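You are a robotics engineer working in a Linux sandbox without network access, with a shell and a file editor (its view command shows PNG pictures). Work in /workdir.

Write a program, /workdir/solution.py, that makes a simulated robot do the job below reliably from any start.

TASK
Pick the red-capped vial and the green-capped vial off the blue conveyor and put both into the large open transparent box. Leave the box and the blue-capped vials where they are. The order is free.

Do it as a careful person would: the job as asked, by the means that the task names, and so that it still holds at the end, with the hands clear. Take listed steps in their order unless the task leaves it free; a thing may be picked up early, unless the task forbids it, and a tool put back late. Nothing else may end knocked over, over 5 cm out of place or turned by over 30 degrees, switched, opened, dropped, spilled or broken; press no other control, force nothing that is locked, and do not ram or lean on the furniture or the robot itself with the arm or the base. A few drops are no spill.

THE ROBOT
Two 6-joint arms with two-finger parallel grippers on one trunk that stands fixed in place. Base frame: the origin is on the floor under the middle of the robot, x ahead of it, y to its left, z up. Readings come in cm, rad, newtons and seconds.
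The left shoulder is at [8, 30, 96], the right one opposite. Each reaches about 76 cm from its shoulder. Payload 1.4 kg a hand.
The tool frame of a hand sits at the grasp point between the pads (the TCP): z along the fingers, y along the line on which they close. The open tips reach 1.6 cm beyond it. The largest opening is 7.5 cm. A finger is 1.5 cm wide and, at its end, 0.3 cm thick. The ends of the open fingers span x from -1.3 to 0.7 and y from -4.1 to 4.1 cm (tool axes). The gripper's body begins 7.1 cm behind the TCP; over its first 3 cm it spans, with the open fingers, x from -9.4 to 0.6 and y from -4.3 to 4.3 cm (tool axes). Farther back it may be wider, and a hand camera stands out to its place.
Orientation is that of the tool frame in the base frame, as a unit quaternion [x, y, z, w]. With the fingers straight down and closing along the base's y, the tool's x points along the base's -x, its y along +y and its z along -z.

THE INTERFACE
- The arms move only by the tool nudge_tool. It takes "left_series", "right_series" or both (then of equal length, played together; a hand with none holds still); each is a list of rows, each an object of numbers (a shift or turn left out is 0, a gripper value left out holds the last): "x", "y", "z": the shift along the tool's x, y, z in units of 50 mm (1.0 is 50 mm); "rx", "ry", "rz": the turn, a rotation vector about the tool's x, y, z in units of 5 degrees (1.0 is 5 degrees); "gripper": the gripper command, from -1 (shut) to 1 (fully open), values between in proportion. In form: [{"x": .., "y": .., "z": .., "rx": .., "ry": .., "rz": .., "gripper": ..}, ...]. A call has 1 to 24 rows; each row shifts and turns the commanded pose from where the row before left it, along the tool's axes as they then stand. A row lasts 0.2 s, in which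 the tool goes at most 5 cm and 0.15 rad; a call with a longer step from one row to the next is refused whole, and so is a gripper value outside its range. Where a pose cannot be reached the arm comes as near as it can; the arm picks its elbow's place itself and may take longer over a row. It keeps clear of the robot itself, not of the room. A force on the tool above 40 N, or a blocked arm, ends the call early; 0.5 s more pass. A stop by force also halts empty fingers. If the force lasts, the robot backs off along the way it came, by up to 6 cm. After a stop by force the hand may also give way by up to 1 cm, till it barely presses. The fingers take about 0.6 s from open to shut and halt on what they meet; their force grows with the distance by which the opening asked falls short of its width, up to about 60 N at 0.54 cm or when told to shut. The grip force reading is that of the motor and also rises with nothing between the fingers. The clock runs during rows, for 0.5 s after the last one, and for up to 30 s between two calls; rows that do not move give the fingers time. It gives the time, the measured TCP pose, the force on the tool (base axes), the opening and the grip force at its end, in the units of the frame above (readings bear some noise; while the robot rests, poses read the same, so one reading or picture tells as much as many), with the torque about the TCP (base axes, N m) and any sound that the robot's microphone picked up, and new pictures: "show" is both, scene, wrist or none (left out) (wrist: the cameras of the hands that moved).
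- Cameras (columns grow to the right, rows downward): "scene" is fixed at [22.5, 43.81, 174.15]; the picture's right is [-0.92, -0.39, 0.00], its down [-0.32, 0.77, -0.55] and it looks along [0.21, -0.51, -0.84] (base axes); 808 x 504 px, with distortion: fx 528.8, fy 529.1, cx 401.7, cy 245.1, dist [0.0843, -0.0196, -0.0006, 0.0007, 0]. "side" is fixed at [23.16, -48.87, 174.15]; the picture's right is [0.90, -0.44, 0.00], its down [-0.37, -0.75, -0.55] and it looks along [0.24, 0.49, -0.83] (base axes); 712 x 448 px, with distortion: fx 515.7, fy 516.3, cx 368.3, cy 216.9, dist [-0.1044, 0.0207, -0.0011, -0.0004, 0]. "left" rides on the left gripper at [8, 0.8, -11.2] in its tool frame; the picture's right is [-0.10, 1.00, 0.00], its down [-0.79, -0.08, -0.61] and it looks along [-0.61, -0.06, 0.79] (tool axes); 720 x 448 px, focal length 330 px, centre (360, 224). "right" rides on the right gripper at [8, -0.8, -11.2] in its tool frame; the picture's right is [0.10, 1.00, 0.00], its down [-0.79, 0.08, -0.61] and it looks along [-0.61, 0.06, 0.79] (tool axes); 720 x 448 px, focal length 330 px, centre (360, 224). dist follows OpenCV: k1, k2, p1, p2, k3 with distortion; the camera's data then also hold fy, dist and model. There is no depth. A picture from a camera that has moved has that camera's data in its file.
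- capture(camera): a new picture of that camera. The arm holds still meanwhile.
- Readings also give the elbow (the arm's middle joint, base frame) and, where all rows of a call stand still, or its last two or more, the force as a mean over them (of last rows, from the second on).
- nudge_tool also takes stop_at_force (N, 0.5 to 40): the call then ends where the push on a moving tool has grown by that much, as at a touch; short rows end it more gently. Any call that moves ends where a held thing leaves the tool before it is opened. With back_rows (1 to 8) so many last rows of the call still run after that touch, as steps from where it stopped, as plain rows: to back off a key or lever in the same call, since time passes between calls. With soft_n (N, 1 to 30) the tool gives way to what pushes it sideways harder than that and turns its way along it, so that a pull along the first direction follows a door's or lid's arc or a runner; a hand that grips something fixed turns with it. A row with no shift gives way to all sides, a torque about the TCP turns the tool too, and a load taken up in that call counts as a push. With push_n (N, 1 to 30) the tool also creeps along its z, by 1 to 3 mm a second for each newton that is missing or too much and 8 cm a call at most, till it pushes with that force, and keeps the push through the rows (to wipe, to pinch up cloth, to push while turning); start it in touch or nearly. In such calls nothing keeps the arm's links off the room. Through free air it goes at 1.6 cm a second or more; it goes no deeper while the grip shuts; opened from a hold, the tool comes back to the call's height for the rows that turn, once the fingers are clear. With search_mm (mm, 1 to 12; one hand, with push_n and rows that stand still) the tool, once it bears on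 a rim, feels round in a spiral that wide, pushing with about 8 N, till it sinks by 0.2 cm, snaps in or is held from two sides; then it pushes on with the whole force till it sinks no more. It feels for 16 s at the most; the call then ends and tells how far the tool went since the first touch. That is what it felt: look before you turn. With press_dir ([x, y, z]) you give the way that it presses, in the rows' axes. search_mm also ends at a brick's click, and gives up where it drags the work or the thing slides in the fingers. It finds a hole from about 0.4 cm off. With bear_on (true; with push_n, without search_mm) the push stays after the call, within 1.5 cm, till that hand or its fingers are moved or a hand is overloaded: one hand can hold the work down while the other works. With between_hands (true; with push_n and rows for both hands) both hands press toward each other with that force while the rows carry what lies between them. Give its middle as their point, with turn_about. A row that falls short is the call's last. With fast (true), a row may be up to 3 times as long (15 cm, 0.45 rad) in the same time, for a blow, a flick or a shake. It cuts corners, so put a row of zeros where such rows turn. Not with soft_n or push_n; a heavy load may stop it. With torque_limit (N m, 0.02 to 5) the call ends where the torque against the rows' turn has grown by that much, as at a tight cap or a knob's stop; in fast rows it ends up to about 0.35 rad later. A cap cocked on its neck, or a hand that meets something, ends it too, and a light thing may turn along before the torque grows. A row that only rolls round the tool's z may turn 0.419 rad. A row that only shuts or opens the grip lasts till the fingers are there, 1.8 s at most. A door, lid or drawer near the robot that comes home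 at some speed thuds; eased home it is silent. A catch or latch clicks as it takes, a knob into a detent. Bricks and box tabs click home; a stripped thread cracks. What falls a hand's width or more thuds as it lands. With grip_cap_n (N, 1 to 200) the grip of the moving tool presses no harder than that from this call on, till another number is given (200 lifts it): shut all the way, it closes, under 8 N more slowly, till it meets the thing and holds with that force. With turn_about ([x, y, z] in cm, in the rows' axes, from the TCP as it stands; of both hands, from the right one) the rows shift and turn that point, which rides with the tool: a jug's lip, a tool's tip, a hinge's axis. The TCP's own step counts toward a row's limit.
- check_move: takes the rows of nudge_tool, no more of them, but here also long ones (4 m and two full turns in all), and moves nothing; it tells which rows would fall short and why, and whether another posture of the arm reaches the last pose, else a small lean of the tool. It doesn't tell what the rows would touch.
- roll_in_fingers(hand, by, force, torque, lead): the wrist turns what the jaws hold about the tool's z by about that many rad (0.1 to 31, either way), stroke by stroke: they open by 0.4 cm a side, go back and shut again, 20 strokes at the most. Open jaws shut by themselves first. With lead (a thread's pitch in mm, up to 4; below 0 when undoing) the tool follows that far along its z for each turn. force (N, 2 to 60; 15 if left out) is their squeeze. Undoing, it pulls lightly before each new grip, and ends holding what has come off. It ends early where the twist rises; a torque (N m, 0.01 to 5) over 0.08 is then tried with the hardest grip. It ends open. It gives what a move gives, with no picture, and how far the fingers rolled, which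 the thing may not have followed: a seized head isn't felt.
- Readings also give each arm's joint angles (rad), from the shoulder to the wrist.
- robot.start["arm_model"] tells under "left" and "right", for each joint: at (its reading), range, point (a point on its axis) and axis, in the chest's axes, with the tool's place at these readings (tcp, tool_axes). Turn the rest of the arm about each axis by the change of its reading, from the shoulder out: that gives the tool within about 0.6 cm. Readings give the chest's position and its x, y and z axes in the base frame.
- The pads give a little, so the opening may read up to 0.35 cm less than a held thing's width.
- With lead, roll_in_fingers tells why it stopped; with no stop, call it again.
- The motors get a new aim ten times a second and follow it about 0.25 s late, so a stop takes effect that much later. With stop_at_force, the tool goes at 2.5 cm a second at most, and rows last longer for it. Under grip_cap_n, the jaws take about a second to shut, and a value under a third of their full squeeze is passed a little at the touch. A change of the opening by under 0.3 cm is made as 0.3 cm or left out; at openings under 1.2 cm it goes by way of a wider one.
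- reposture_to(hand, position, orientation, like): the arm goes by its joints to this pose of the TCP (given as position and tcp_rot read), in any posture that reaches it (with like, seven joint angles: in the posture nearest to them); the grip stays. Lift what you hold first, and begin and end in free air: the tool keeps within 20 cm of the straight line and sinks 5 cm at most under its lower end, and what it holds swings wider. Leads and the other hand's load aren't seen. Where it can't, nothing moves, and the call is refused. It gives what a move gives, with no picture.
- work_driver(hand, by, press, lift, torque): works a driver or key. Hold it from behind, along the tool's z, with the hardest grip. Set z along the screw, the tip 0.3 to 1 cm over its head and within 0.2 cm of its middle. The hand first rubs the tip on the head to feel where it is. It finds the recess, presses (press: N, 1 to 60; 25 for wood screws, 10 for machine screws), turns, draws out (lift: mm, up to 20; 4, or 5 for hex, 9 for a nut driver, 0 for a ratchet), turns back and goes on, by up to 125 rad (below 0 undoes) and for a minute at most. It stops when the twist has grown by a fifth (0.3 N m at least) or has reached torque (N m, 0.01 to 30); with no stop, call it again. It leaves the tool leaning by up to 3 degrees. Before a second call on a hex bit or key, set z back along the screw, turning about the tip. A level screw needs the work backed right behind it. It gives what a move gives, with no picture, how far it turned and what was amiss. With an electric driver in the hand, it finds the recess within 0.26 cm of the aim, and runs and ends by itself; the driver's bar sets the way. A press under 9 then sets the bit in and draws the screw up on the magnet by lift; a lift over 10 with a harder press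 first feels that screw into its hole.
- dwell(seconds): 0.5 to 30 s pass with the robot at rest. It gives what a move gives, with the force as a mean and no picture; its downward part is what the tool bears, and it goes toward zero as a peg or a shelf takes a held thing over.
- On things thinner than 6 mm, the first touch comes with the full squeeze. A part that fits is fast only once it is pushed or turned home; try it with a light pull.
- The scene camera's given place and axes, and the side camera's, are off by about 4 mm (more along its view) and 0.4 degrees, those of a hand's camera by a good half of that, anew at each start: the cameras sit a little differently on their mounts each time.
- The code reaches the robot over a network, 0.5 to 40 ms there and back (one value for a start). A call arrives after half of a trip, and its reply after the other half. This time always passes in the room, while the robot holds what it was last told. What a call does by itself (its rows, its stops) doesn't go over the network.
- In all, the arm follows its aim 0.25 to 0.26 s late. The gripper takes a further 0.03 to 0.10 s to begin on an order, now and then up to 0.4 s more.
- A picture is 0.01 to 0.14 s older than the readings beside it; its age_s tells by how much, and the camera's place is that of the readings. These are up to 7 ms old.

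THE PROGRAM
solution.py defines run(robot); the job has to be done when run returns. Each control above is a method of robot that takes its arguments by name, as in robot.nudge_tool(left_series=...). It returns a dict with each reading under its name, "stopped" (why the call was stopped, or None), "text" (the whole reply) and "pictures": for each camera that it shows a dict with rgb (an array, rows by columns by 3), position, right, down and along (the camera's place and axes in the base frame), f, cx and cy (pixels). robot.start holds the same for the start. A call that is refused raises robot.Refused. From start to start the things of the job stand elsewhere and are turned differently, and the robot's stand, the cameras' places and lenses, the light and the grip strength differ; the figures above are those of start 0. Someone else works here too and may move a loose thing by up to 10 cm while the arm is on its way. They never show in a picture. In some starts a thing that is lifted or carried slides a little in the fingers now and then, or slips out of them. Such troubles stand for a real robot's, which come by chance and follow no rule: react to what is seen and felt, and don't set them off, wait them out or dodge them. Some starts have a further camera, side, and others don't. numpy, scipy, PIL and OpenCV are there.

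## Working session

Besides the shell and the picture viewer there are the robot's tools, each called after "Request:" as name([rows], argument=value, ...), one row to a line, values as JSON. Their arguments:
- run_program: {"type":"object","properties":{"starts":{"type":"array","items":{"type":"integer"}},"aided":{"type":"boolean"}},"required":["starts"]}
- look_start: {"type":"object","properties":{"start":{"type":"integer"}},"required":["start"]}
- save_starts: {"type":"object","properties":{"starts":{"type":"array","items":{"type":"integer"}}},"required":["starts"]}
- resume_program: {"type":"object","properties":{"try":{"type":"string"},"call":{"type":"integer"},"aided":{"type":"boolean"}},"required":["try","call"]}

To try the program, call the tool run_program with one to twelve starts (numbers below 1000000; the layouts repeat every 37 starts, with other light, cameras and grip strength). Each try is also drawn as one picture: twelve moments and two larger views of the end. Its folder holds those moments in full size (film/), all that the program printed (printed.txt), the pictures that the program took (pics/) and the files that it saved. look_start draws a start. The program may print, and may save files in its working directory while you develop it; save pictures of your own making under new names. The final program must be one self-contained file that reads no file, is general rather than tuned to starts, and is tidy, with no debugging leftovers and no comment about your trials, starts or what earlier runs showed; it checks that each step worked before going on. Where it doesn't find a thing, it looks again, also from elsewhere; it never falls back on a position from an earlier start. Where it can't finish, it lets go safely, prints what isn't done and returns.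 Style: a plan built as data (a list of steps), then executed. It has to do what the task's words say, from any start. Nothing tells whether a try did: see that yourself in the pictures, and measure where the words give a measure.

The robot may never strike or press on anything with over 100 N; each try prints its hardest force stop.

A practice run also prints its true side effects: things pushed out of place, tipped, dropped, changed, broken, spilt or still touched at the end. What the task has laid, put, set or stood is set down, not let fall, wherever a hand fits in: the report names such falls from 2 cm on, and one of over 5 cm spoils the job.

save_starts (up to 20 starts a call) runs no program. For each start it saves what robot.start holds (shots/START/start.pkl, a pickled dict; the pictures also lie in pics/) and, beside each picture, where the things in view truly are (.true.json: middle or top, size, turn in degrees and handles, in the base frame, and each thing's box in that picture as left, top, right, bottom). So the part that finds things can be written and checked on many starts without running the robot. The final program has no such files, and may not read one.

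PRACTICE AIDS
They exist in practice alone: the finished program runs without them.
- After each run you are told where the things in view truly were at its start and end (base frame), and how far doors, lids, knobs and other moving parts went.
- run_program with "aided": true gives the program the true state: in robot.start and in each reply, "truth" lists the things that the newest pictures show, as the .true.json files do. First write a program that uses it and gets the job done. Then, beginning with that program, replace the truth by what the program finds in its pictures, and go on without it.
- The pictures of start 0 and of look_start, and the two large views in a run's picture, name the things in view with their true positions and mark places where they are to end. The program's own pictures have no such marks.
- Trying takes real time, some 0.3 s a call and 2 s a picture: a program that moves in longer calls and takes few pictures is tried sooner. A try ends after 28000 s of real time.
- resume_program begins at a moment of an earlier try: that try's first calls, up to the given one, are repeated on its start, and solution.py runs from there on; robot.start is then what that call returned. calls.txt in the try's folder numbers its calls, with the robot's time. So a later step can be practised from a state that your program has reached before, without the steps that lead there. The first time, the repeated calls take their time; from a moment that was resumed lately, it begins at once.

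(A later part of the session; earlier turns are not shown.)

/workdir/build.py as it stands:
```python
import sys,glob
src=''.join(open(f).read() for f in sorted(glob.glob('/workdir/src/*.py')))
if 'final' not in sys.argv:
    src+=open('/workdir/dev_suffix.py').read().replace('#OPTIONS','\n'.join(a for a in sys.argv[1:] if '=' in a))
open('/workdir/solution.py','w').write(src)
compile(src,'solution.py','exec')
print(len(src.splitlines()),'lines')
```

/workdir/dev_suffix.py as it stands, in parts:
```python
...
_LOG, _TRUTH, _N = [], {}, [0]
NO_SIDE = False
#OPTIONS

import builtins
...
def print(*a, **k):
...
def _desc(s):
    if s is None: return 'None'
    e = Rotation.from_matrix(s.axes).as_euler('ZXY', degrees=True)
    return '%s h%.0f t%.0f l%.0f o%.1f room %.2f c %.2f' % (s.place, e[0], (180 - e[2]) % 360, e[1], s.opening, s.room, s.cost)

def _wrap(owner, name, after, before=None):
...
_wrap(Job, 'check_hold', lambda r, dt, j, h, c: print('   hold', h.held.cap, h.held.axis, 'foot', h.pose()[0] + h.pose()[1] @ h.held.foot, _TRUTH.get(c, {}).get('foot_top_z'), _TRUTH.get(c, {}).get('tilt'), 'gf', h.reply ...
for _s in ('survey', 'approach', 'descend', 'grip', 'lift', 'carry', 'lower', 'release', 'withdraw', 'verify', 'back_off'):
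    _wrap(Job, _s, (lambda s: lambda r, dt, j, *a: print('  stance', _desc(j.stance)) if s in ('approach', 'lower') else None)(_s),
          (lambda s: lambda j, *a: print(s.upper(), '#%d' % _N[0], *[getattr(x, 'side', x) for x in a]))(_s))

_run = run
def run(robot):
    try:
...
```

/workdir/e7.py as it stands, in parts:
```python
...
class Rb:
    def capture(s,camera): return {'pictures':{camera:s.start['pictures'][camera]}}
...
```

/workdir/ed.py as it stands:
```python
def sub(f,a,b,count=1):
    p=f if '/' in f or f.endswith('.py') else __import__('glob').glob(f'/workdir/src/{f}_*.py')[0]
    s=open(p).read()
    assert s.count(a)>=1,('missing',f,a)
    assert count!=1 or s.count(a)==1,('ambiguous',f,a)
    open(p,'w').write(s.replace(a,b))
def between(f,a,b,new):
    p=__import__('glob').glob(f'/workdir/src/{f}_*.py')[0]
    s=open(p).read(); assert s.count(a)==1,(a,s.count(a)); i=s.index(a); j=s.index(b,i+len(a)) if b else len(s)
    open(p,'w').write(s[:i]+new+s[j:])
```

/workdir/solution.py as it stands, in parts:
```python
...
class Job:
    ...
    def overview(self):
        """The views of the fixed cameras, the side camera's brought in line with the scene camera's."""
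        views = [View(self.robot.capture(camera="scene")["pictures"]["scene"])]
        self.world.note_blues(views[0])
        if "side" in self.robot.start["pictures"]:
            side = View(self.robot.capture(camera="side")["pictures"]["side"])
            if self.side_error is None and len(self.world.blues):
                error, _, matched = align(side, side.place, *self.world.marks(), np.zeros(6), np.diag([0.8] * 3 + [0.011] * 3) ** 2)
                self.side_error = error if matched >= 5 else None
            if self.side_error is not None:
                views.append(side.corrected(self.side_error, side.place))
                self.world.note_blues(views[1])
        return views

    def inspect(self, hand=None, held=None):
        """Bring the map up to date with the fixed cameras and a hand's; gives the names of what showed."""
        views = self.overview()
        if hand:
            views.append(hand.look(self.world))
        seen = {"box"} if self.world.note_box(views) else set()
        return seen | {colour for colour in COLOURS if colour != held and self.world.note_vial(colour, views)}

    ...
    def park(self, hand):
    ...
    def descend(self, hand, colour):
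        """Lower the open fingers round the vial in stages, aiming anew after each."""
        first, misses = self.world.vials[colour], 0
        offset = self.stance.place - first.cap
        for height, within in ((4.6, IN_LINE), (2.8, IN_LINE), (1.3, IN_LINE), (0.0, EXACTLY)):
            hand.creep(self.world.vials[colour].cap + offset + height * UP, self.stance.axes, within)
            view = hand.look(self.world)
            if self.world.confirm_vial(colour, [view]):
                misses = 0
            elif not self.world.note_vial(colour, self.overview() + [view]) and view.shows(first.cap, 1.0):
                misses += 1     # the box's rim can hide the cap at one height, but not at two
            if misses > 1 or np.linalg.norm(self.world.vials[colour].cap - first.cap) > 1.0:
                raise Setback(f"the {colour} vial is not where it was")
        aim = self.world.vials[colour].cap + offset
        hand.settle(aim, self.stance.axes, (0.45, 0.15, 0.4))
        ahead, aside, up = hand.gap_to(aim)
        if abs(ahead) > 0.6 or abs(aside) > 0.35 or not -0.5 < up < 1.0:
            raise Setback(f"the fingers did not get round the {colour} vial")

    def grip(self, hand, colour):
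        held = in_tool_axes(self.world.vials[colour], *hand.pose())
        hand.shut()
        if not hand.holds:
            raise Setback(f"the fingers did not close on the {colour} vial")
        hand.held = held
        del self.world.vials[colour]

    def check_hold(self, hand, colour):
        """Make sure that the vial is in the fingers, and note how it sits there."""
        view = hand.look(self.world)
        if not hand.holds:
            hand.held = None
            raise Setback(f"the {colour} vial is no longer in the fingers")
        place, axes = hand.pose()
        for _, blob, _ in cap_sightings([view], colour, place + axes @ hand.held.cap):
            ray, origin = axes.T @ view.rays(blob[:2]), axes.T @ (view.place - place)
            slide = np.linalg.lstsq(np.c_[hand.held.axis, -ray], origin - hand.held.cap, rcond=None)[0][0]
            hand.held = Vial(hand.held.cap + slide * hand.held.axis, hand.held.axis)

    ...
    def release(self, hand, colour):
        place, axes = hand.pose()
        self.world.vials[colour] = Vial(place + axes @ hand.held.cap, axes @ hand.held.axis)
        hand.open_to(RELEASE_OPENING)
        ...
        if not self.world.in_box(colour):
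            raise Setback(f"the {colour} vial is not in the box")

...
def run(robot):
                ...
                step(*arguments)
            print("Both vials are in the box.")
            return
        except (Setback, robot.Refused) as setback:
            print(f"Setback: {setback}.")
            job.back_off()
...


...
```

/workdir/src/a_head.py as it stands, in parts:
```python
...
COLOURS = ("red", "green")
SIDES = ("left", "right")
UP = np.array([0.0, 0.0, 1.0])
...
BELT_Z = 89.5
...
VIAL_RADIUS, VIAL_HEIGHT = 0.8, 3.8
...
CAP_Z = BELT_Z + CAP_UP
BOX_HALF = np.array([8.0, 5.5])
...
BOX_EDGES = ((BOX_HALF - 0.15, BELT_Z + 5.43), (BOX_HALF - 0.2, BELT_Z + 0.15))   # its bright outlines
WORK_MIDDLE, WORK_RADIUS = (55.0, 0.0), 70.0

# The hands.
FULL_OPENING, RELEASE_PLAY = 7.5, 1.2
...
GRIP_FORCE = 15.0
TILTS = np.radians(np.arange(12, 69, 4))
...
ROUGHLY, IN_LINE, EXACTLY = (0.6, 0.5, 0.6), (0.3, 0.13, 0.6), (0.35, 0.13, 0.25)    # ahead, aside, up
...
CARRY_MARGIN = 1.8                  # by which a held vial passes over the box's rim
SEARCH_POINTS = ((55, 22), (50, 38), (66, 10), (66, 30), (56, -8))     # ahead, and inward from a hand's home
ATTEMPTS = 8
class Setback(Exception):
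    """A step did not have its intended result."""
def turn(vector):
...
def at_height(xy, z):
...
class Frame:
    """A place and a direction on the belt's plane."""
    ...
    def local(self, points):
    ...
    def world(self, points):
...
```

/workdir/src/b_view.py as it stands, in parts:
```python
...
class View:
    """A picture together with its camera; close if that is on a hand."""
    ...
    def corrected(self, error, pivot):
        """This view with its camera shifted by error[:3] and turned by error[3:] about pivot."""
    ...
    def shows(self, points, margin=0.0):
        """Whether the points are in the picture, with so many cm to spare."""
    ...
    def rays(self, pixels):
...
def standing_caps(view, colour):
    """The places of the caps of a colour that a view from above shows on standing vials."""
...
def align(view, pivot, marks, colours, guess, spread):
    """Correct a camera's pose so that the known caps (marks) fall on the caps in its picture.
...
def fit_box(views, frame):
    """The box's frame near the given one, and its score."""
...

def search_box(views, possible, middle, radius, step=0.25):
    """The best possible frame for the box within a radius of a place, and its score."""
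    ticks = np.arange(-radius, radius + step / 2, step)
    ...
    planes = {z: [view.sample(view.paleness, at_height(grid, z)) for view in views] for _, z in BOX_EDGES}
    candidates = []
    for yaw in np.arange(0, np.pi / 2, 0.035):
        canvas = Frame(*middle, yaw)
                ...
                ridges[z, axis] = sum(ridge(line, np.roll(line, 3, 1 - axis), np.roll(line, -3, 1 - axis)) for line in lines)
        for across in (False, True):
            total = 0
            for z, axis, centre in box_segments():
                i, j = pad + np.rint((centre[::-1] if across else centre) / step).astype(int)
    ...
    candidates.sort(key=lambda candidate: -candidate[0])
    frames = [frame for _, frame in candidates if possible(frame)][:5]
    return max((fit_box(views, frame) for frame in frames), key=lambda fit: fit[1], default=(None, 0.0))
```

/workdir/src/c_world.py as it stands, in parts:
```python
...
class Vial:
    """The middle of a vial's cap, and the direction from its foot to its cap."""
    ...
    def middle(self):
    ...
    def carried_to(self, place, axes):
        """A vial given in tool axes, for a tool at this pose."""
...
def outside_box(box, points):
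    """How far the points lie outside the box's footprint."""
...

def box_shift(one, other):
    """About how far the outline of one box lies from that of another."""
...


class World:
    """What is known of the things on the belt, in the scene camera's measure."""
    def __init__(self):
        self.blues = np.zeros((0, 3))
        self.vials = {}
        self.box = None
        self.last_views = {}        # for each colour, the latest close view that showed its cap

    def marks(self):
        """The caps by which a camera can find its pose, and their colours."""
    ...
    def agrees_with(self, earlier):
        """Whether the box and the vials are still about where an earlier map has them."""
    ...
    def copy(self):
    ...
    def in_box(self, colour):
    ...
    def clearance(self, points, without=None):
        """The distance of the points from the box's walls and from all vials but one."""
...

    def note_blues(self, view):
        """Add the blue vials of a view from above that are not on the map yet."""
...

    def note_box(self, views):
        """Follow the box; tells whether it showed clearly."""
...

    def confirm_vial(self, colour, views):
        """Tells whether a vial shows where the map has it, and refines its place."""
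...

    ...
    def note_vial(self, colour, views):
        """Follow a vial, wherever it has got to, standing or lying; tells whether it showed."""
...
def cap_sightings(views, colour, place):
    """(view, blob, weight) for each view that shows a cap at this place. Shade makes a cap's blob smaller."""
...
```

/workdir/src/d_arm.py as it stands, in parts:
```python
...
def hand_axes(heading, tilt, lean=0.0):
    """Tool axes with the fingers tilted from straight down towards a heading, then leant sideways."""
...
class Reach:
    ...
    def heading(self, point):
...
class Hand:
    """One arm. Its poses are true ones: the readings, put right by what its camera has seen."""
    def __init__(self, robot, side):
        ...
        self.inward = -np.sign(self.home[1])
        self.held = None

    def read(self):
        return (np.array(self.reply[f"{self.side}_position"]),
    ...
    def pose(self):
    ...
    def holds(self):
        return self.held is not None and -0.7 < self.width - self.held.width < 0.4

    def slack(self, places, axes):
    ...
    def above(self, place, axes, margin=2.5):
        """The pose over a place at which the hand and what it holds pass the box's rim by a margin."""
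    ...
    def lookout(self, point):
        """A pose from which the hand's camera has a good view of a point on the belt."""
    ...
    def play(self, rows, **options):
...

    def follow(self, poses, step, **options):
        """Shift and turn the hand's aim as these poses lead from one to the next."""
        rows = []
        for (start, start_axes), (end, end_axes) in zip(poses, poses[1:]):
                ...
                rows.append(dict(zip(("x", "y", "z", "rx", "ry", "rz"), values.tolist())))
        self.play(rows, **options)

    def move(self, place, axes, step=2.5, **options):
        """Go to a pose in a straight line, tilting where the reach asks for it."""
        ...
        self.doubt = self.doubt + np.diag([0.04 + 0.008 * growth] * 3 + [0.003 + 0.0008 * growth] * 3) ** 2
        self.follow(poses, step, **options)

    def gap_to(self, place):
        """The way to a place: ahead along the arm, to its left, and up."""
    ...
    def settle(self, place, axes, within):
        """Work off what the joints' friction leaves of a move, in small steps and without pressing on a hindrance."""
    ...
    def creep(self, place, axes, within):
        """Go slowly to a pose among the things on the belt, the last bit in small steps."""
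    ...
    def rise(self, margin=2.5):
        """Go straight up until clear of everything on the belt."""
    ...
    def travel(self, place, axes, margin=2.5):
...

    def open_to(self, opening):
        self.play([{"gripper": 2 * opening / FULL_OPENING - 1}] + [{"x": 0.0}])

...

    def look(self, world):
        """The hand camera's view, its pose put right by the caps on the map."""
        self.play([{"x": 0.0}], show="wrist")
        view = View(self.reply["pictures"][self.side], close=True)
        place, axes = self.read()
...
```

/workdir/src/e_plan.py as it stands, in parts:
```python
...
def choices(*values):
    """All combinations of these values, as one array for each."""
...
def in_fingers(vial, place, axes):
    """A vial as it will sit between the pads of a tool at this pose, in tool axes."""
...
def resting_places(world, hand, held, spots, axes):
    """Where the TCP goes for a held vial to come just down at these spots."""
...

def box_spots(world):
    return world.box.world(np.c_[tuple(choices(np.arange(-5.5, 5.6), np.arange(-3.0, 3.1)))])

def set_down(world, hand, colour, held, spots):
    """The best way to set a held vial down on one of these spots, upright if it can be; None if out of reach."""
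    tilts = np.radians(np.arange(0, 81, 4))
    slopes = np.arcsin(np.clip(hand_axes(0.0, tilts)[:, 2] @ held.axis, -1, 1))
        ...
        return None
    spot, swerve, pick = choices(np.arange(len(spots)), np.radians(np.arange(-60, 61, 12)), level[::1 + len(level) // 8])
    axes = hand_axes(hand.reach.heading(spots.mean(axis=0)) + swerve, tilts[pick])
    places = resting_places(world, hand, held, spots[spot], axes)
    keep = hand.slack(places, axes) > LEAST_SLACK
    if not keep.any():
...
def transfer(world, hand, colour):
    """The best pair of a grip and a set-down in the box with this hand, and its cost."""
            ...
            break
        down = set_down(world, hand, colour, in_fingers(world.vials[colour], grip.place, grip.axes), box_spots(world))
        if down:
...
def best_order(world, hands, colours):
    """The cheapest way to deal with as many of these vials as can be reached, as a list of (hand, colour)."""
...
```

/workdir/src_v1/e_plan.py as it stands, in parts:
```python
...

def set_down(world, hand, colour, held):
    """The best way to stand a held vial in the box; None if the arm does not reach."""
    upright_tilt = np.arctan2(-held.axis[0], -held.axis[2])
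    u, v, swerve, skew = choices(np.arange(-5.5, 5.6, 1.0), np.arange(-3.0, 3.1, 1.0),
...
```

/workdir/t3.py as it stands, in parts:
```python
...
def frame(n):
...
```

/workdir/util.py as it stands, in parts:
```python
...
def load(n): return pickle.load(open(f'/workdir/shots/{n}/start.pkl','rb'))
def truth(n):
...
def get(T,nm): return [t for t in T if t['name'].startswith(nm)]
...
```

```bash
cd /workdir && python - <<'E'
from ed import *
between('e','def box_spots(','    tilts = np.radians(np.arange(0, 81','''def set_down(world, hand, colour, held):
    """The best way to set a held vial down in the box, upright if it can be; None if out of reach."""
''')
sub('e','''    spot, swerve, pick = choices(np.arange(len(spots)), np.radians(np.arange(-60, 61, 12)), level[::1 + len(level) // 8])
    axes = hand_axes(hand.reach.heading(spots.mean(axis=0)) + swerve, tilts[pick])
    places = resting_places(world, hand, held, spots[spot], axes)
''','''    along, across, swerve, pick = choices(np.arange(-5.5, 5.6), np.arange(-3.0, 3.1),
                                          np.radians(np.arange(-60, 61, 12)), level[::1 + len(level) // 8])
    axes = hand_axes(hand.reach.heading(world.box.origin) + swerve, tilts[pick])
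    places = resting_places(world, hand, held, world.box.world(np.c_[along, across]), axes)
''')
sub('e',', box_spots(world))',')')
sub('d','''        return self.held is not None and -0.7 < self.width - self.held.width < 0.4
''','''        return self.held is not None and self.width > 0.6
''')
sub('d','''        self.held = None

    def read(''','''        self.parked = True
        self.held = None        # the vial in its fingers, in tool axes

    def read(''')
sub('d','''    def follow(self, poses, step, **options):
        """Shift and turn the hand's aim as these poses lead from one to the next."""
''','''    def follow(self, poses, step):
        """Shift and turn the hand's aim as these poses lead from one to the next."""
        self.parked = False
''')
sub('d','''        self.play(rows, **options)

    def move(self, place, axes, step=2.5, **options):''','''        self.play(rows)

    def move(self, place, axes, step=2.5):''')
sub('d','self.follow(poses, step, **options)','self.follow(poses, step)')
between('d','    def open_to(','    def look(self, world)','''    def park(self):
        if not self.parked:
            self.travel(*self.above(self.home, hand_axes(self.reach.heading(self.home), TILTS[0]), 4.0))
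            self.parked = True

    def pause(self, **options):
        self.play([{"x": 0.0}], **options)

    def open_to(self, opening):
        self.play([{"gripper": 2 * opening / FULL_OPENING - 1}, {"x": 0.0}])

    def shut(self):
        self.play([{"gripper": -1.0}] + [{"x": 0.0}] * 3, grip_cap_n=GRIP_FORCE)

''')
sub('d','''self.play([{"x": 0.0}], show="wrist")''','''self.pause(show="wrist")''')
E
cat > src/f_job.py <<'E'


# ---------------------------------------------------------------- the job

class Job:
    """The steps of the job and the plans made of them. A step raises Setback if it does not have its result."""

    def __init__(self, robot):
        self.robot, self.world = robot, World()
        self.hands = [Hand(robot, side) for side in SIDES]
        self.side_error = None
        self.pick = self.down = None    # the stances for taking a vial and for setting it down
        self.load = None                # the hand and the colour, while a vial is held

    # ---- looking

    def overview(self):
        """The views of the fixed cameras, the side camera's brought in line with the scene camera's."""
        views = [View(self.robot.capture(camera="scene")["pictures"]["scene"])]
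        self.world.note_blues(views[0])
        if "side" in self.robot.start["pictures"]:
            side = View(self.robot.capture(camera="side")["pictures"]["side"])
            if self.side_error is None and len(self.world.blues):
                error, _, matched = align(side, side.place, *self.world.marks(), np.zeros(6), SIDE_DOUBT)
                self.side_error = error if matched >= 5 else None
            if self.side_error is not None:
                views.append(side.corrected(self.side_error, side.place))
                self.world.note_blues(views[1])
        return views

    def loose(self):
        """The colours of the vials that are in no hand."""
        return [colour for colour in COLOURS if not (self.load and colour == self.load[1])]

    def inspect(self, hand=None):
        """Bring the map up to date with the fixed cameras and a hand's; gives the names of what showed."""
        views = self.overview()
        if hand:
            views.append(hand.look(self.world))
        return ["box"] * self.world.note_box(views) + [colour for colour in self.loose() if self.world.note_vial(colour, views)]

    def search(self, names, hands):
        """Look for things from one place after another; gives the names of those that showed nowhere."""
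        known = [place for place in map(self.world.place_of, names) if place is not None]
        for hand in hands:
            for point in known + [np.array([x, hand.home[1] + hand.inward * y]) for x, y in SEARCH_POINTS]:
                if names and point[1] * hand.inward < 12:
                    self.make_way(hand)
                    hand.travel(*hand.lookout(point), 4.0)
                    seen = self.inspect(hand)
                    names = [name for name in names if name not in seen]
        return names

    def find(self, names, hand):
        missing = self.search(names, [hand])
        if missing:
            raise Setback(f"not in sight: {', '.join(missing)}")

    def make_way(self, hand=None):
        """Park the hands but this one."""
        for other in self.hands:
            if other is not hand:
                other.park()

    # ---- the steps

    def get_clear(self):
        """Bring the hands up from wherever a setback has left them. A vial that is held stays held."""
        if self.load:
            self.load[0].pause()
            self.note_loss(*self.load)
        if self.load:
            self.load[0].rise(CARRY_MARGIN)
        self.make_way(self.load and self.load[0])

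    def survey(self):
        """Find the box and the vials; the job goes on without a vial that shows nowhere."""
        seen = self.inspect()
        missing = [name for name in ["box"] + self.loose() if name not in seen]
        for name in self.search(missing, self.load[:1] if self.load else self.hands):
            if name == "box":
                raise Setback("not in sight: box")
            self.world.vials.pop(name, None)

    def hover(self, hand, choose, margin):
        """Bring the hand over the stance that choose gives, and anew if things are moved meanwhile."""
        looked_again = False
        for _ in range(5):
            stance, before = choose(), self.world.copy()
            if stance is None:
                raise Setback(f"the {hand.side} hand has no way to do it")
            if not hand.held:
                hand.open_to(stance.opening)
            hand.travel(*hand.above(stance.place, stance.axes, margin), margin)
            if "box" not in self.inspect(hand) and not looked_again:
                self.find(["box"], hand)
                looked_again = True
            elif self.world.agrees_with(before):
                return stance
        raise Setback("the things do not keep their places")

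    def approach(self, hand, colour):
        self.find(["box", colour], hand)
        self.pick = self.hover(hand, lambda: transfer(self.world, hand, colour)[1], 2.5)

    def descend(self, hand, colour):
        """Lower the open fingers round the vial in stages, aiming anew after each."""
        first, misses = self.world.vials[colour], 0
        offset = self.pick.place - first.middle
        for height, within in ((4.6, IN_LINE), (2.8, IN_LINE), (1.3, IN_LINE), (0.0, EXACTLY)):
            hand.creep(self.world.vials[colour].middle + offset + height * UP, self.pick.axes, within)
            view = hand.look(self.world)
            if self.world.confirm_vial(colour, [view]):
                misses = 0
            elif not self.world.note_vial(colour, self.overview() + [view]) and view.shows(first.cap, 1.0):
                misses += 1     # the box's rim or a finger can hide the cap for a while
            if misses > (1 if first.standing else 2) or np.linalg.norm(self.world.vials[colour].cap - first.cap) > 1.0:
                raise Setback(f"the {colour} vial is not where it was")
        aim = self.world.vials[colour].middle + offset
        hand.settle(aim, self.pick.axes, (0.45, 0.15, 0.4 if first.standing else 0.25))
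        ahead, aside, up = hand.gap_to(aim)
        if abs(ahead) > 0.6 or abs(aside) > 0.35 or not -0.5 < up < (1.0 if first.standing else 0.45):
            raise Setback(f"the fingers did not get round the {colour} vial")

    def grip(self, hand, colour):
        held = in_fingers(self.world.vials[colour], *hand.pose())
        hand.shut()
        if not -0.7 < hand.width - held.width < 0.4:
            hand.open_to(self.pick.opening)
            raise Setback(f"the fingers did not close on the {colour} vial")
        hand.held, self.load = held, (hand, colour)
        del self.world.vials[colour]

    def note_loss(self, hand, colour):
        """If the fingers are empty, the vial is to be looked for below them."""
        if not hand.holds:
            self.world.vials[colour] = Vial(at_height(hand.pose()[0][:2], BELT_Z + VIAL_RADIUS), np.array([1.0, 0.0, 0.0]))
            hand.held = self.load = None

    def check_hold(self, hand, colour):
        """Make sure that the vial is in the fingers, and note how far it has slid along its axis."""
        view = hand.look(self.world)
        self.note_loss(hand, colour)
        if not self.load:
            raise Setback(f"the {colour} vial is no longer in the fingers")
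        vial = hand.held.carried_to(*hand.pose())
        sightings = [sighting for slide in (0, -0.7, 0.7, -1.4) for sighting in cap_sightings([view], colour, vial.cap + slide * vial.axis)]
        if sightings and hand.held.width < VIAL_HEIGHT:
            ray = view.rays(sightings[0][1][:2])
            if abs(ray @ vial.axis) < 0.7:
                slide = np.linalg.lstsq(np.c_[vial.axis, -ray], view.place - vial.cap, rcond=None)[0][0]
                hand.held = Vial(hand.held.cap + slide * hand.held.axis, hand.held.axis)

    def lift(self, hand, colour):
        place, axes = hand.pose()
        hand.creep(place + 1.5 * UP, axes, IN_LINE)
        self.check_hold(hand, colour)
        hand.rise(CARRY_MARGIN)
        self.check_hold(hand, colour)

    def carry(self, hand, colour):
        self.down = self.hover(hand, lambda: set_down(self.world, hand, colour, hand.held), CARRY_MARGIN)
        self.check_hold(hand, colour)

    def carry_back(self, hand, colour):
        self.down = self.pick
        hand.travel(*hand.above(self.down.place, self.down.axes, CARRY_MARGIN), CARRY_MARGIN)
        self.check_hold(hand, colour)

    def lower(self, hand, colour):
        """Lower the vial in stages until it is down."""
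        axes = self.down.axes
        spot = hand.held.carried_to(self.down.place, axes).middle[:2]
        for height in (5.0, 3.0, 1.2):
            hand.creep(resting_places(self.world, hand, hand.held, spot, axes) + height * UP, axes, IN_LINE)
            self.check_hold(hand, colour)
        place = resting_places(self.world, hand, hand.held, spot, axes)
        hand.creep(place - 0.15 * UP, axes, (0.5, 0.3, 0.25))
        if hand.pose()[0][2] > place[2] + 0.9:
            raise Setback(f"the {colour} vial did not get all the way down")

    def release(self, hand, colour):
        place, axes = hand.pose()
        self.world.vials[colour] = hand.held.carried_to(place, axes)
        opening, hand.held, self.load = hand.held.width + RELEASE_PLAY, None, None
        hand.open_to(opening)
        if hand.width < opening - 0.6:
            hand.open_to(opening)
        for height in (1.5, 3.0):
            hand.creep(place + height * UP, axes, IN_LINE)
        hand.rise()

    def check_placed(self, hand, colour):
        self.find(["box", colour], hand)
        if not self.world.in_box(colour):
            raise Setback(f"the {colour} vial is not in the box")

    def verify(self):
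        self.survey()
        if self.undone():
            raise Setback("a vial is still outside the box")

    # ---- the plans: lists of (step, arguments)

    def undone(self):
        return [colour for colour in COLOURS if not self.world.in_box(colour)]

    def opening_plan(self):
        return [(self.get_clear, ()), (self.survey, ())]

    def main_plan(self):
        fetch = (self.approach, self.descend, self.grip, self.lift)
        deliver = (self.carry, self.lower, self.release, self.check_placed)
        steps = []
        if self.load and set_down(self.world, *self.load, self.load[0].held):
            steps += [(step, self.load) for step in deliver]
        else:
            steps += self.put_back_plan()
        waiting = [colour for colour in self.undone() if colour in self.world.vials]
        for move in best_order(self.world, self.hands, waiting):
            steps += [(step, move) for step in fetch + deliver]
        return steps + [(self.verify, ()), (self.make_way, ())]

    def put_back_plan(self):
        return [(step, self.load) for step in (self.carry_back, self.lower, self.release) if self.load]

    def execute(self, steps):
        """Do the steps in their order; tells whether all of them had their result."""
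        try:
            for step, arguments in steps:
                step(*arguments)
        except (Setback, self.robot.Refused) as setback:
            print(f"Setback: {setback}.")
            return False
        return True


def run(robot):
    job = Job(robot)
    for _ in range(ATTEMPTS):
        if job.execute(job.opening_plan()) and job.execute(job.main_plan()):
            print("Both vials are in the box.")
            return
    job.execute([(job.get_clear, ())])
    job.execute(job.put_back_plan() + [(job.make_way, ())])
    print(f"Not done: the {' and the '.join(job.undone()) or 'last'} vial is not seen in the box.")
E
python - <<'E'
import sys; sys.path.insert(0,'/workdir')
from ed import *
sub('a','''WORK_MIDDLE, WORK_RADIUS = (55.0, 0.0), 70.0
''','''WORK_MIDDLE, WORK_RADIUS = (55.0, 0.0), 70.0
SIDE_DOUBT = np.diag([0.8] * 3 + [0.011] * 3) ** 2      # of the side camera's pose against the scene camera's
''')
E
cat /workdir/v/a7.txt
```

```text
all 127
[[ 0.74  0.    0.    0.01  0.    0.    0.42  0.8 ]
 [ 0.87  0.01  0.78  0.01  0.11  0.01  0.5   1.48]
 [ 1.3   0.03  1.25  0.03  0.91  0.04  0.68  2.23]
 [ 2.    0.09  1.99  0.1   1.6   0.13  1.17  2.67]
 [ 2.57  0.16  2.55  0.19  2.46  5.08  1.55  3.06]
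 [ 2.83  0.24  2.83  0.37  2.83  6.06  1.8   3.3 ]
 [ 2.9   0.52  2.91 99.    2.91 21.03  1.86  3.63]]
('007_start10', 78, 'all', False) [2.68 0.08 0.45 3.14 0.45 3.14 1.73 2.09]
('007_start10', 83, 'all', False) [ 1.94  0.05  0.   99.    0.    0.    0.84  0.8 ]
('008_start22', 99, 'all', True) [1.98 0.52 1.99 0.46 1.98 0.52 1.33 2.75]
noside 127
[[ 0.47  0.02  0.    0.02  0.    0.    0.27  0.38]
 [ 0.52  0.02  0.1   0.02  0.    0.    0.33  0.72]
 [ 0.71  0.04  0.6   0.05  0.39  0.05  0.43  1.56]
 [ 1.3   0.12  1.3   0.13  0.94  0.2   0.74  1.92]
 [ 1.77  0.22  1.77  0.38  1.62  5.19  1.07  2.24]
 [ 1.88  0.27  1.88 56.37  1.87 15.82  1.21  2.57]
 [ 1.91  0.52  1.91 99.    1.91 17.02  1.29  2.78]]
('007_start10', 45, 'noside', True) [ 1.28  0.1   0.   99.    0.    0.    0.83  0.57]
('007_start10', 83, 'noside', False) [ 0.99  0.06  0.   99.    0.    0.    0.68  0.38]
('007_start10', 107, 'noside', True) [ 1.34  0.02  0.   99.    0.    0.    1.    0.5 ]
('008_start17', 68, 'noside', False) [ 0.47  0.35  0.2  12.81  0.2  12.81  0.27  1.92]
('008_start17', 100, 'noside', True) [0.67 0.14 0.44 5.32 0.44 5.32 0.35 2.3 ]
('008_start17', 126, 'noside', False) [ 0.51  0.25  0.29 10.83  0.29 10.83  0.37  1.55]
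('008_start22', 99, 'noside', True) [1.17 0.52 1.26 0.53 0.69 5.33 0.7  2.02]
('008_start28', 55, 'noside', True) [ 0.49  0.24  0.2  17.02  0.2  17.02  0.33  0.92]
('008_start28', 86, 'noside', False) [ 0.7   0.24  0.46 16.03  0.46 16.03  0.36  1.99]
('008_start36', 106, 'noside', True) [0.67 0.07 0.42 4.67 0.42 4.67 0.34 1.36]
```

```bash
cd /workdir && cat > a8.py <<'E'
from lg import *
from t3 import frame
BL=np.load('blues.npy')
for d in sorted(glob.glob('runs/%s_start*'%sys.argv[1])):
    n=int(d.split('start')[1]); L=pickle.load(open(d+'/log.pkl','rb')); S=[e for e in L if e[0]=='state']
    g,A=frame(n%37); T=BL@A+g
    B=S[-1][2]['blues'][:,:2]; dist,idx=cKDTree(T).query(B); off=np.median((B-T[idx])[dist<2],axis=0); dist,idx=cKDTree(T+off).query(B)
    box=Frame(*S[-1][2]['box']); out=[]
    for i in np.nonzero(dist>0.7)[0]:
        ob=outside_box(box,B[i])
        if ob<12: out.append('#%d %s out %.1f d %.1f'%(next(e[1] for e in S if len(e[2]['blues'])>i),B[i],ob,dist[i]))
    print(d[5:],len(S[0][2]['blues']),len(B),(dist>0.7).sum(),out)
E
python a8.py '00[78]'
```

```text
007_start1 35 35 3 ['#8 [ 82.13 -10.29] out 6.0 d 1.4']
007_start10 23 26 4 ['#8 [52.06  6.12] out 6.0 d 11.6', '#15 [59.84  0.41] out -0.7 d 7.4', '#78 [48.86 -4.28] out 1.2 d 19.2', '#107 [54.82  8.78] out 6.2 d 7.7']
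007_start11 27 27 1 []
007_start15 38 38 6 []
007_start3 29 29 2 []
007_start7 33 33 2 ['#9 [72.53  4.42] out 10.8 d 1.2']
007_start8 31 31 1 []
007_start9 27 27 0 []
008_start16 27 27 0 []
008_start17 35 36 3 []
008_start19 28 28 0 []
008_start20 28 28 1 []
008_start21 28 28 1 []
008_start22 27 27 1 []
008_start23 32 33 1 []
008_start28 37 38 5 []
008_start32 35 35 3 ['#8 [ 81.97 -11.42] out 9.3 d 1.4']
008_start36 34 34 2 []
```

```bash
cd /workdir && python - <<'E'
from ed import *
between('c','    def note_blues(','    def confirm_vial','''    def note_blues(self, view, sure):
        """Add the blue vials of a view from above. Unless it is sure, they have to show twice: an arm has blue spots."""
        others = [point for colour in COLOURS for point in standing_caps(view, colour)]
        for point in standing_caps(view, "blue"):
            if least_distance(point, [self.blues] + others) > 1.3 and not (self.box and outside_box(self.box, point) < 0):
                if sure or least_distance(point, [self.glimpses]) < 0.5:
                    self.blues = np.vstack([self.blues, point])
                else:
                    self.glimpses = np.vstack([self.glimpses, point])

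    def note_box(self, views):
        """Follow the box, wherever it has got to; tells whether it showed."""
        faint, clear = 0.25 + 0.1 * len(views), 0.5 + 0.1 * len(views)
        kept, kept_score = fit_box(views, self.box) if self.box else (None, 0.0)
        for area in ([(self.box.origin, 24.0)] if self.box else []) + [(WORK_MIDDLE, WORK_RADIUS)]:
            found, score = search_box(views, self.blues, *area)
            if score > max(kept_score + 0.12, clear):
                self.box = found
                return True
            if kept_score > max(score - 0.12, faint):
                self.box = kept if kept_score > clear else self.box
                return True
        return False

''')
sub('c','''        self.vials = {}
''','''        self.glimpses = np.zeros((0, 3))    # of blue caps that have shown only once
        self.vials = {}
''')
sub('c','''def box_shift(''','''def least_distance(point, groups):
    return np.linalg.norm(np.vstack(groups) - point, axis=1).min(initial=np.inf)


def box_shift(''')
sub('b','''def search_box(views, possible, middle, radius, step=0.25):
    """The best possible frame for the box within a radius of a place, and its score."""''','''def search_box(views, vials, middle, radius, step=0.25):
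    """The best frame for the box within a radius of a place and clear of these vials, and its score."""''')
sub('b','''    candidates = []
    for yaw in''','''    roomy = (cKDTree(vials[:, :2]).query(grid, k=2, distance_upper_bound=9)[0][..., 1] > BOX_HALF[1]).astype(np.float32)
    candidates = []
    for yaw in''')
sub('b','''        for across in (False, True):
            total = 0
''','''        for across in (False, True):
            total = 9 * cv2.warpAffine(roomy, warp, (size, size))[pad:-pad, pad:-pad]
''')
sub('b','''    frames = [frame for _, frame in candidates if possible(frame)][:5]''','''    frames = [frame for _, frame in candidates if np.all(np.abs(frame.local(vials)) < BOX_HALF, axis=1).sum() < 2][:4]''')
sub('f','''        views = [View(self.robot.capture(camera="scene")["pictures"]["scene"])]
        self.world.note_blues(views[0])''','''        views = [View(self.robot.capture(camera="scene")["pictures"]["scene"])]
        sure = all(hand.parked for hand in self.hands)
        self.world.note_blues(views[0], sure)''')
sub('f','note_blues(views[1])','note_blues(views[1], sure)')

# dev harness
s=open('dev_suffix.py').read()
s=s.replace("return '%s h%.0f t%.0f l%.0f o%.1f room %.2f c %.2f' % (s.place, e[0], (180 - e[2]) % 360, e[1], s.opening, s.room, s.cost)","return '%s h%.0f t%.0f l%.0f o%.1f c %.2f' % (s.place, e[0], (180 - e[2]) % 360, e[1], s.opening, s.cost)")
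s=s.replace("""('survey', 'approach', 'descend', 'grip', 'lift', 'carry', 'lower', 'release', 'withdraw', 'verify', 'back_off'):""","""('survey', 'approach', 'descend', 'grip', 'lift', 'carry', 'carry_back', 'lower', 'release', 'check_placed', 'verify', 'get_clear'):""")
s=s.replace("print('  stance', _desc(j.stance)) if s in ('approach', 'lower') else None","print('  stance', _desc(j.pick if s == 'approach' else j.down)) if s in ('approach', 'carry') else None")
s=s.replace("NO_SIDE = False\n","NO_SIDE = False\nFAULT = None\n")
s=s.replace("_run = run\n",'''# ---- injected faults, to practise the recovery
_DONE = set()
def _rng(j): return np.random.default_rng(int(j.robot.start['pictures']['scene']['rgb'].sum() % 100000))
def _once(key):
    new = key not in _DONE; _DONE.add(key); return new
def _victim(j): return COLOURS[_rng(j).integers(2)]
def _drop(j, h, c):
    if FAULT == 'drop' and c == _victim(j) and _once('drop'):
        r = _rng(j); r.random(3); p, ax = h.pose(); d = set_down(j.world, h, c, h.held)
        share = r.uniform(0, 0.6); h.move(at_height((p + share * (d.place - p))[:2], p[2] - (3 if share < 0.15 else 0) * 0), ax @ turn([r.normal() * 0.25, 0, r.normal() * 0.25]))
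        builtins.print('INJECTED drop', c, 'at', h.pose()[0]); h.open_to(3.0); h.shut()
_wrap(Job, 'carry', lambda *a: None, _drop)
def _shift(j, v):
    a = _rng(j).uniform(0, 6.3); return _rng(j).uniform(3, 9) * np.array([np.cos(a), np.sin(a), 0])
def _move_box(j, h, c):
    if FAULT == 'box' and _once('box'):
        d = _shift(j, None); j.world.box = Frame(*(j.world.box.origin + d[:2] * 0.7), j.world.box.yaw); builtins.print('INJECTED box', d * 0.7)
_wrap(Job, 'carry', lambda *a: None, _move_box)
def _move_vial(j, h, choose, margin):
    if FAULT == 'box' and not h.held and _once('vial'):
        d = _shift(j, None); d *= -np.sign(d[0])
        for c, v in list(j.world.vials.items()): j.world.vials[c] = Vial(v.cap + d, v.axis)
        builtins.print('INJECTED vial', d)
_wrap(Job, 'hover', lambda *a: None, _move_vial)

_run = run
''')
open('dev_suffix.py','w').write(s)
E
python build.py && cat e7.py && cat > e8.py <<'E'
# offline planner on the layouts: standing, and lying at random
from util import *
import time
exec(''.join(open(f'src/{f}.py').read() for f in ['a_head','b_view','c_world','d_arm','e_plan']))
from t3 import frame
np.set_printoptions(linewidth=200,suppress=True,precision=1)
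BL=np.load('blues.npy'); BL=BL[BL[:,0]>5]
class Rb: pass
def desc(h,s):
    if s is None: return 'None'
    e=Rotation.from_matrix(s.axes).as_euler('ZXY',degrees=True)
    return 'sw%4.0f t%3.0f l%3.0f o%.1f c%5.1f'%(e[0]-np.degrees(h.reach.heading(s.place)),(180-e[2])%360,e[1],s.opening,s.cost)
rng=np.random.default_rng(0); lying='lying' in sys.argv
for n in [int(a) for a in sys.argv[1:] if a.isdigit()] or range(37):
    r=Rb(); r.start=load(n); T=truth(n); g,A=frame(n%37); w=World(); w.blues=at_height(BL@A+g,CAP_Z)
    b=get(T,'transp')[0]; w.box=Frame(*b['centre'][:2],np.radians(b['yaw']))
    for c in COLOURS: w.vials[c]=Vial(at_height(get(T,c)[0]['centre'][:2],CAP_Z),UP)
    t0=time.time(); out=f'{n:2d}'
    for c in ['green','red']:
        if lying:
            p=w.vials[c].cap[:2]
            for k in range(99):
                a=rng.uniform(0,6.3); ax=np.array([np.cos(a),np.sin(a),0]); v=Vial(at_height(p+rng.normal(size=2)*2,BELT_Z+.8)+1.64*ax,ax)
                pts=np.array([v.cap,v.foot,v.middle])
                if w.clearance(pts,c).min()>0.8 and outside_box(w.box,v.middle)>0: break
            w.vials[c]=v
        cost,gp,dn,h=min((transfer(w,h,c)+(h,) for h in [Hand(r,s) for s in SIDES]),key=lambda o:o[0]); out+=f' | {h.side[0]} {desc(h,gp)} > {desc(h,dn)}'
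        if gp: w.vials[c]=in_fingers(w.vials[c],gp.place,gp.axes).carried_to(dn.place,dn.axes)
    print(out,'%.0fs'%(time.time()-t0),flush=True)
E
(timeout 500 python e8.py lying > v/e8l.txt 2>&1 &); timeout 500 python e8.py 0 1 5 15 16 21 22 23 28 32 36; sleep 100; cat v/e8l.txt
```

```text
1325 lines
from util import *
import time
exec(''.join(open(f).read() for f in sorted(glob.glob('src/*.py'))))
np.set_printoptions(linewidth=200,suppress=True,precision=2)
class Rb:
    def capture(s,camera): return {'pictures':{camera:s.start['pictures'][camera]}}
noside='noside' in sys.argv
for n in [int(a) for a in sys.argv[1:] if a.isdigit()] or range(37):
    r=Rb(); r.start=load(n); T=truth(n)
    if noside: del r.start['pictures']['side']
    j=Job(r); t0=time.time(); seen=j.inspect(); w=j.world
    out=f'{n:2d} {sorted(seen)} blues {len(w.blues)} side {j.side_error is not None}'
    for c in COLOURS:
        if c in w.vials and get(T,c): out+=f' {c} {w.vials[c].cap-np.r_[get(T,c)[0]["centre"][:2],CAP_Z]} {w.vials[c].standing}'
    b=get(T,'transp')[0]
    if w.box: out+=f' box {w.box.origin-b["centre"][:2]} {(np.degrees(w.box.yaw)-b["yaw"]+90)%180-90:.1f}'
    print(out,'%.1fs'%(time.time()-t0))
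 0 | r sw   8 t 36 l  0 o3.8 c -0.1 > sw   2 t 36 l  0 o2.8 c -0.2 | l sw   0 t 48 l  0 o3.8 c -0.2 > sw  -1 t 48 l  0 o2.8 c -0.1 10s
 1 | r sw  38 t 60 l-10 o2.9 c 10.8 > sw   2 t 56 l  0 o2.8 c  0.2 | r sw  -8 t 52 l  0 o3.8 c -0.2 > sw  10 t 52 l  0 o2.8 c -0.1 4s
 5 | r sw  53 t 48 l  0 o2.9 c  1.7 > sw  10 t 48 l  0 o2.8 c -0.1 | r sw   0 t 28 l  0 o3.8 c -0.2 > sw   2 t 28 l  0 o2.8 c -0.2 11s
15 | r sw -23 t 52 l 20 o3.8 c  6.9 > sw  10 t 52 l  0 o2.8 c  0.0 | l sw -53 t 60 l 10 o3.8 c  5.0 > sw  -1 t 60 l  0 o2.8 c  1.2 4s
16 | r sw  38 t 56 l -0 o3.8 c  1.6 > sw  10 t 52 l  0 o2.8 c  0.2 | r sw   0 t 44 l  0 o3.8 c -0.2 > sw  14 t 44 l  0 o2.8 c -0.1 9s
21 | r sw -23 t 48 l 20 o3.8 c  8.8 > sw  -1 t 48 l  0 o2.8 c -0.2 | r sw  -0 t 52 l  0 o3.8 c -0.2 > sw  14 t 52 l  0 o2.8 c  0.4 7s
22 | l sw  -8 t 40 l  0 o3.8 c -0.2 > sw  -2 t 40 l  0 o2.8 c -0.2 | l sw   0 t 28 l  0 o3.8 c -0.1 > sw   1 t 28 l -0 o2.8 c -0.2 6s
23 | r sw  45 t 52 l  0 o2.9 c  1.0 > sw  14 t 52 l  0 o2.8 c -0.1 | l sw  -8 t 40 l  0 o3.8 c -0.2 > sw -13 t 40 l  0 o2.8 c -0.1 9s
28 | r sw  30 t 52 l  0 o2.9 c  0.8 > sw   1 t 52 l  0 o2.8 c -0.1 | l sw   0 t 52 l  0 o3.8 c -0.2 > sw  -0 t 52 l  0 o2.8 c -0.1 5s
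32 | r sw  -8 t 52 l 10 o3.8 c  0.5 > sw  11 t 52 l -0 o2.8 c -0.1 | r sw -23 t 52 l  0 o2.9 c  2.0 > sw  14 t 52 l -0 o2.8 c -0.1 5s
36 | r sw  23 t 56 l-10 o3.8 c  1.6 > sw  13 t 56 l  0 o2.8 c -0.1 | r sw   0 t 48 l  0 o3.8 c -0.2 > sw  10 t 48 l  0 o2.8 c -0.1 8s
 0 | r sw  35 t 36 l  0 o3.2 c  0.1 > sw  12 t 36 l  0 o2.8 c -0.1 | r sw -36 t 40 l -0 o3.2 c  0.0 > sw  20 t 36 l  0 o2.8 c  0.4 12s
 1 | r sw  16 t 56 l  0 o3.2 c 32.6 > sw  10 t 48 l -0 o2.8 c  6.0 | r sw -30 t 48 l  0 o5.2 c  4.5 > sw  26 t 52 l  0 o2.8 c 16.7 3s
 2 | r sw  29 t 48 l  0 o6.0 c  3.0 > sw  11 t 36 l  0 o5.0 c  0.1 | r sw  18 t 32 l  0 o3.2 c  2.3 > sw   4 t 40 l  0 o2.8 c  2.1 9s
 3 | r sw   7 t 48 l  0 o6.0 c  3.4 > sw  -1 t 36 l  0 o5.0 c  0.3 | r sw   1 t 48 l -0 o4.0 c  0.5 > sw  -8 t 40 l  0 o2.8 c  4.8 6s
 4 | r sw  30 t 48 l  0 o4.0 c  0.5 > sw  26 t 44 l  0 o2.8 c  0.8 | r sw -41 t 40 l  0 o4.0 c  0.1 > sw  23 t 36 l -0 o2.8 c  0.2 6s
 5 | r sw  56 t 48 l -0 o2.5 c  2.2 > sw -47 t 44 l  0 o2.8 c  0.8 | r sw  39 t 28 l  0 o4.0 c  0.1 > sw  10 t 28 l  0 o2.8 c -0.1 8s
 6 | r sw -19 t 48 l  0 o4.0 c  0.0 > sw  14 t 44 l  0 o2.8 c  0.6 | l sw -19 t 32 l  0 o4.0 c -0.1 > sw -13 t 32 l  0 o2.8 c  0.0 11s
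 7 | r sw  14 t 48 l  0 o4.0 c  0.9 > sw  14 t 40 l  0 o2.8 c  1.4 | l sw -60 t 48 l  0 o5.2 c  7.7 > sw -13 t 40 l  0 o2.8 c  3.0 3s
 8 | r sw  27 t 52 l  0 o5.2 c  9.7 > sw  11 t 36 l  0 o5.0 c  0.1 | l sw -53 t 48 l -0 o4.0 c  0.3 > sw -23 t 44 l  0 o2.8 c  6.7 6s
 9 | r sw  27 t 52 l  0 o6.0 c  6.9 > sw  -1 t 48 l  0 o5.0 c  0.9 | l sw  52 t 40 l  0 o4.0 c  0.2 > sw -46 t 44 l  0 o2.8 c  1.0 9s
10 | r sw -15 t 52 l  0 o5.2 c 29.6 > sw  11 t 36 l  0 o5.0 c  0.1 | r sw  -2 t 44 l -0 o4.0 c -0.2 > sw   4 t 40 l  0 o2.8 c  3.0 7s
11 | r sw -19 t 52 l  0 o4.0 c 28.8 > sw  10 t 44 l  0 o2.8 c  1.3 | l sw  17 t 40 l  0 o4.0 c -0.2 > sw   0 t 44 l  0 o2.8 c  1.3 7s
12 | r sw   4 t 48 l  0 o6.0 c  5.3 > sw  11 t 36 l  0 o5.0 c -0.2 | l sw -75 t 44 l  0 o4.0 c  1.2 > sw -35 t 40 l -0 o2.8 c  0.6 5s
13 | r sw -23 t 48 l  0 o5.2 c 30.7 > sw  11 t 36 l  0 o5.0 c  0.1 | r sw -31 t 44 l  0 o3.2 c -0.0 > sw   4 t 40 l  0 o2.8 c  3.0 7s
14 | r sw -21 t 48 l  0 o3.2 c 19.0 > sw  24 t 40 l  0 o2.8 c  1.9 | r sw -75 t 44 l  0 o4.0 c  0.6 > sw  15 t 40 l  0 o2.8 c  1.3 7s
15 | r sw -22 t 60 l  0 o6.0 c 93.8 > sw  -2 t 48 l  0 o5.0 c 19.4 | l sw -50 t 48 l  0 o4.0 c  3.3 > sw -36 t 52 l  0 o2.8 c 24.5 3s
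16 | r sw  23 t 48 l  0 o3.2 c  1.2 > sw  10 t 40 l  0 o2.8 c  1.2 | r sw -30 t 44 l  0 o4.0 c -0.1 > sw   1 t 40 l  0 o2.8 c  2.6 5s
17 | r sw  47 t 48 l  0 o6.0 c  4.6 > sw  11 t 36 l  0 o5.0 c -0.1 | l sw  45 t 48 l  0 o4.0 c  0.2 > sw -34 t 44 l  0 o2.8 c  1.8 8s
18 | r sw -14 t 52 l  0 o3.2 c 24.3 > sw  10 t 48 l  0 o2.8 c  6.3 | l sw -68 t 44 l  0 o3.2 c  0.6 > sw  -0 t 44 l  0 o2.8 c  2.1 5s
19 | r sw  33 t 52 l  0 o3.2 c  4.0 > sw -37 t 48 l  0 o2.8 c  3.4 | r sw -22 t 44 l  0 o4.0 c -0.1 > sw  33 t 44 l  0 o2.8 c  5.4 7s
20 | r sw  39 t 44 l  0 o2.5 c  6.8 > sw  11 t 40 l  0 o2.8 c  0.2 | r sw -34 t 36 l  0 o4.0 c -0.0 > sw   3 t 36 l  0 o2.8 c -0.1 10s
21 | r sw  28 t 56 l  0 o3.2 c 50.8 > sw -25 t 48 l  0 o2.8 c  3.5 | r sw -18 t 40 l  0 o4.0 c -0.2 > sw  34 t 40 l  0 o2.8 c  6.2 4s
22 | l sw   8 t 32 l  0 o6.0 c 10.7 > sw -13 t  0 l  0 o5.0 c  0.1 | l sw  22 t 40 l  0 o6.0 c -0.1 > sw  -0 t 40 l  0 o2.8 c -0.1 4s
23 | r sw  50 t 52 l  0 o2.5 c  8.8 > sw -37 t 44 l  0 o2.8 c  2.0 | l sw -18 t 36 l  0 o4.0 c -0.1 > sw -23 t 40 l  0 o2.8 c  2.7 5s
24 | r sw  55 t 48 l  0 o5.2 c  5.4 > sw  12 t 36 l  0 o5.0 c -0.2 | l sw -51 t 40 l  0 o4.0 c  0.2 > sw -34 t 40 l  0 o2.8 c  0.3 11s
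```

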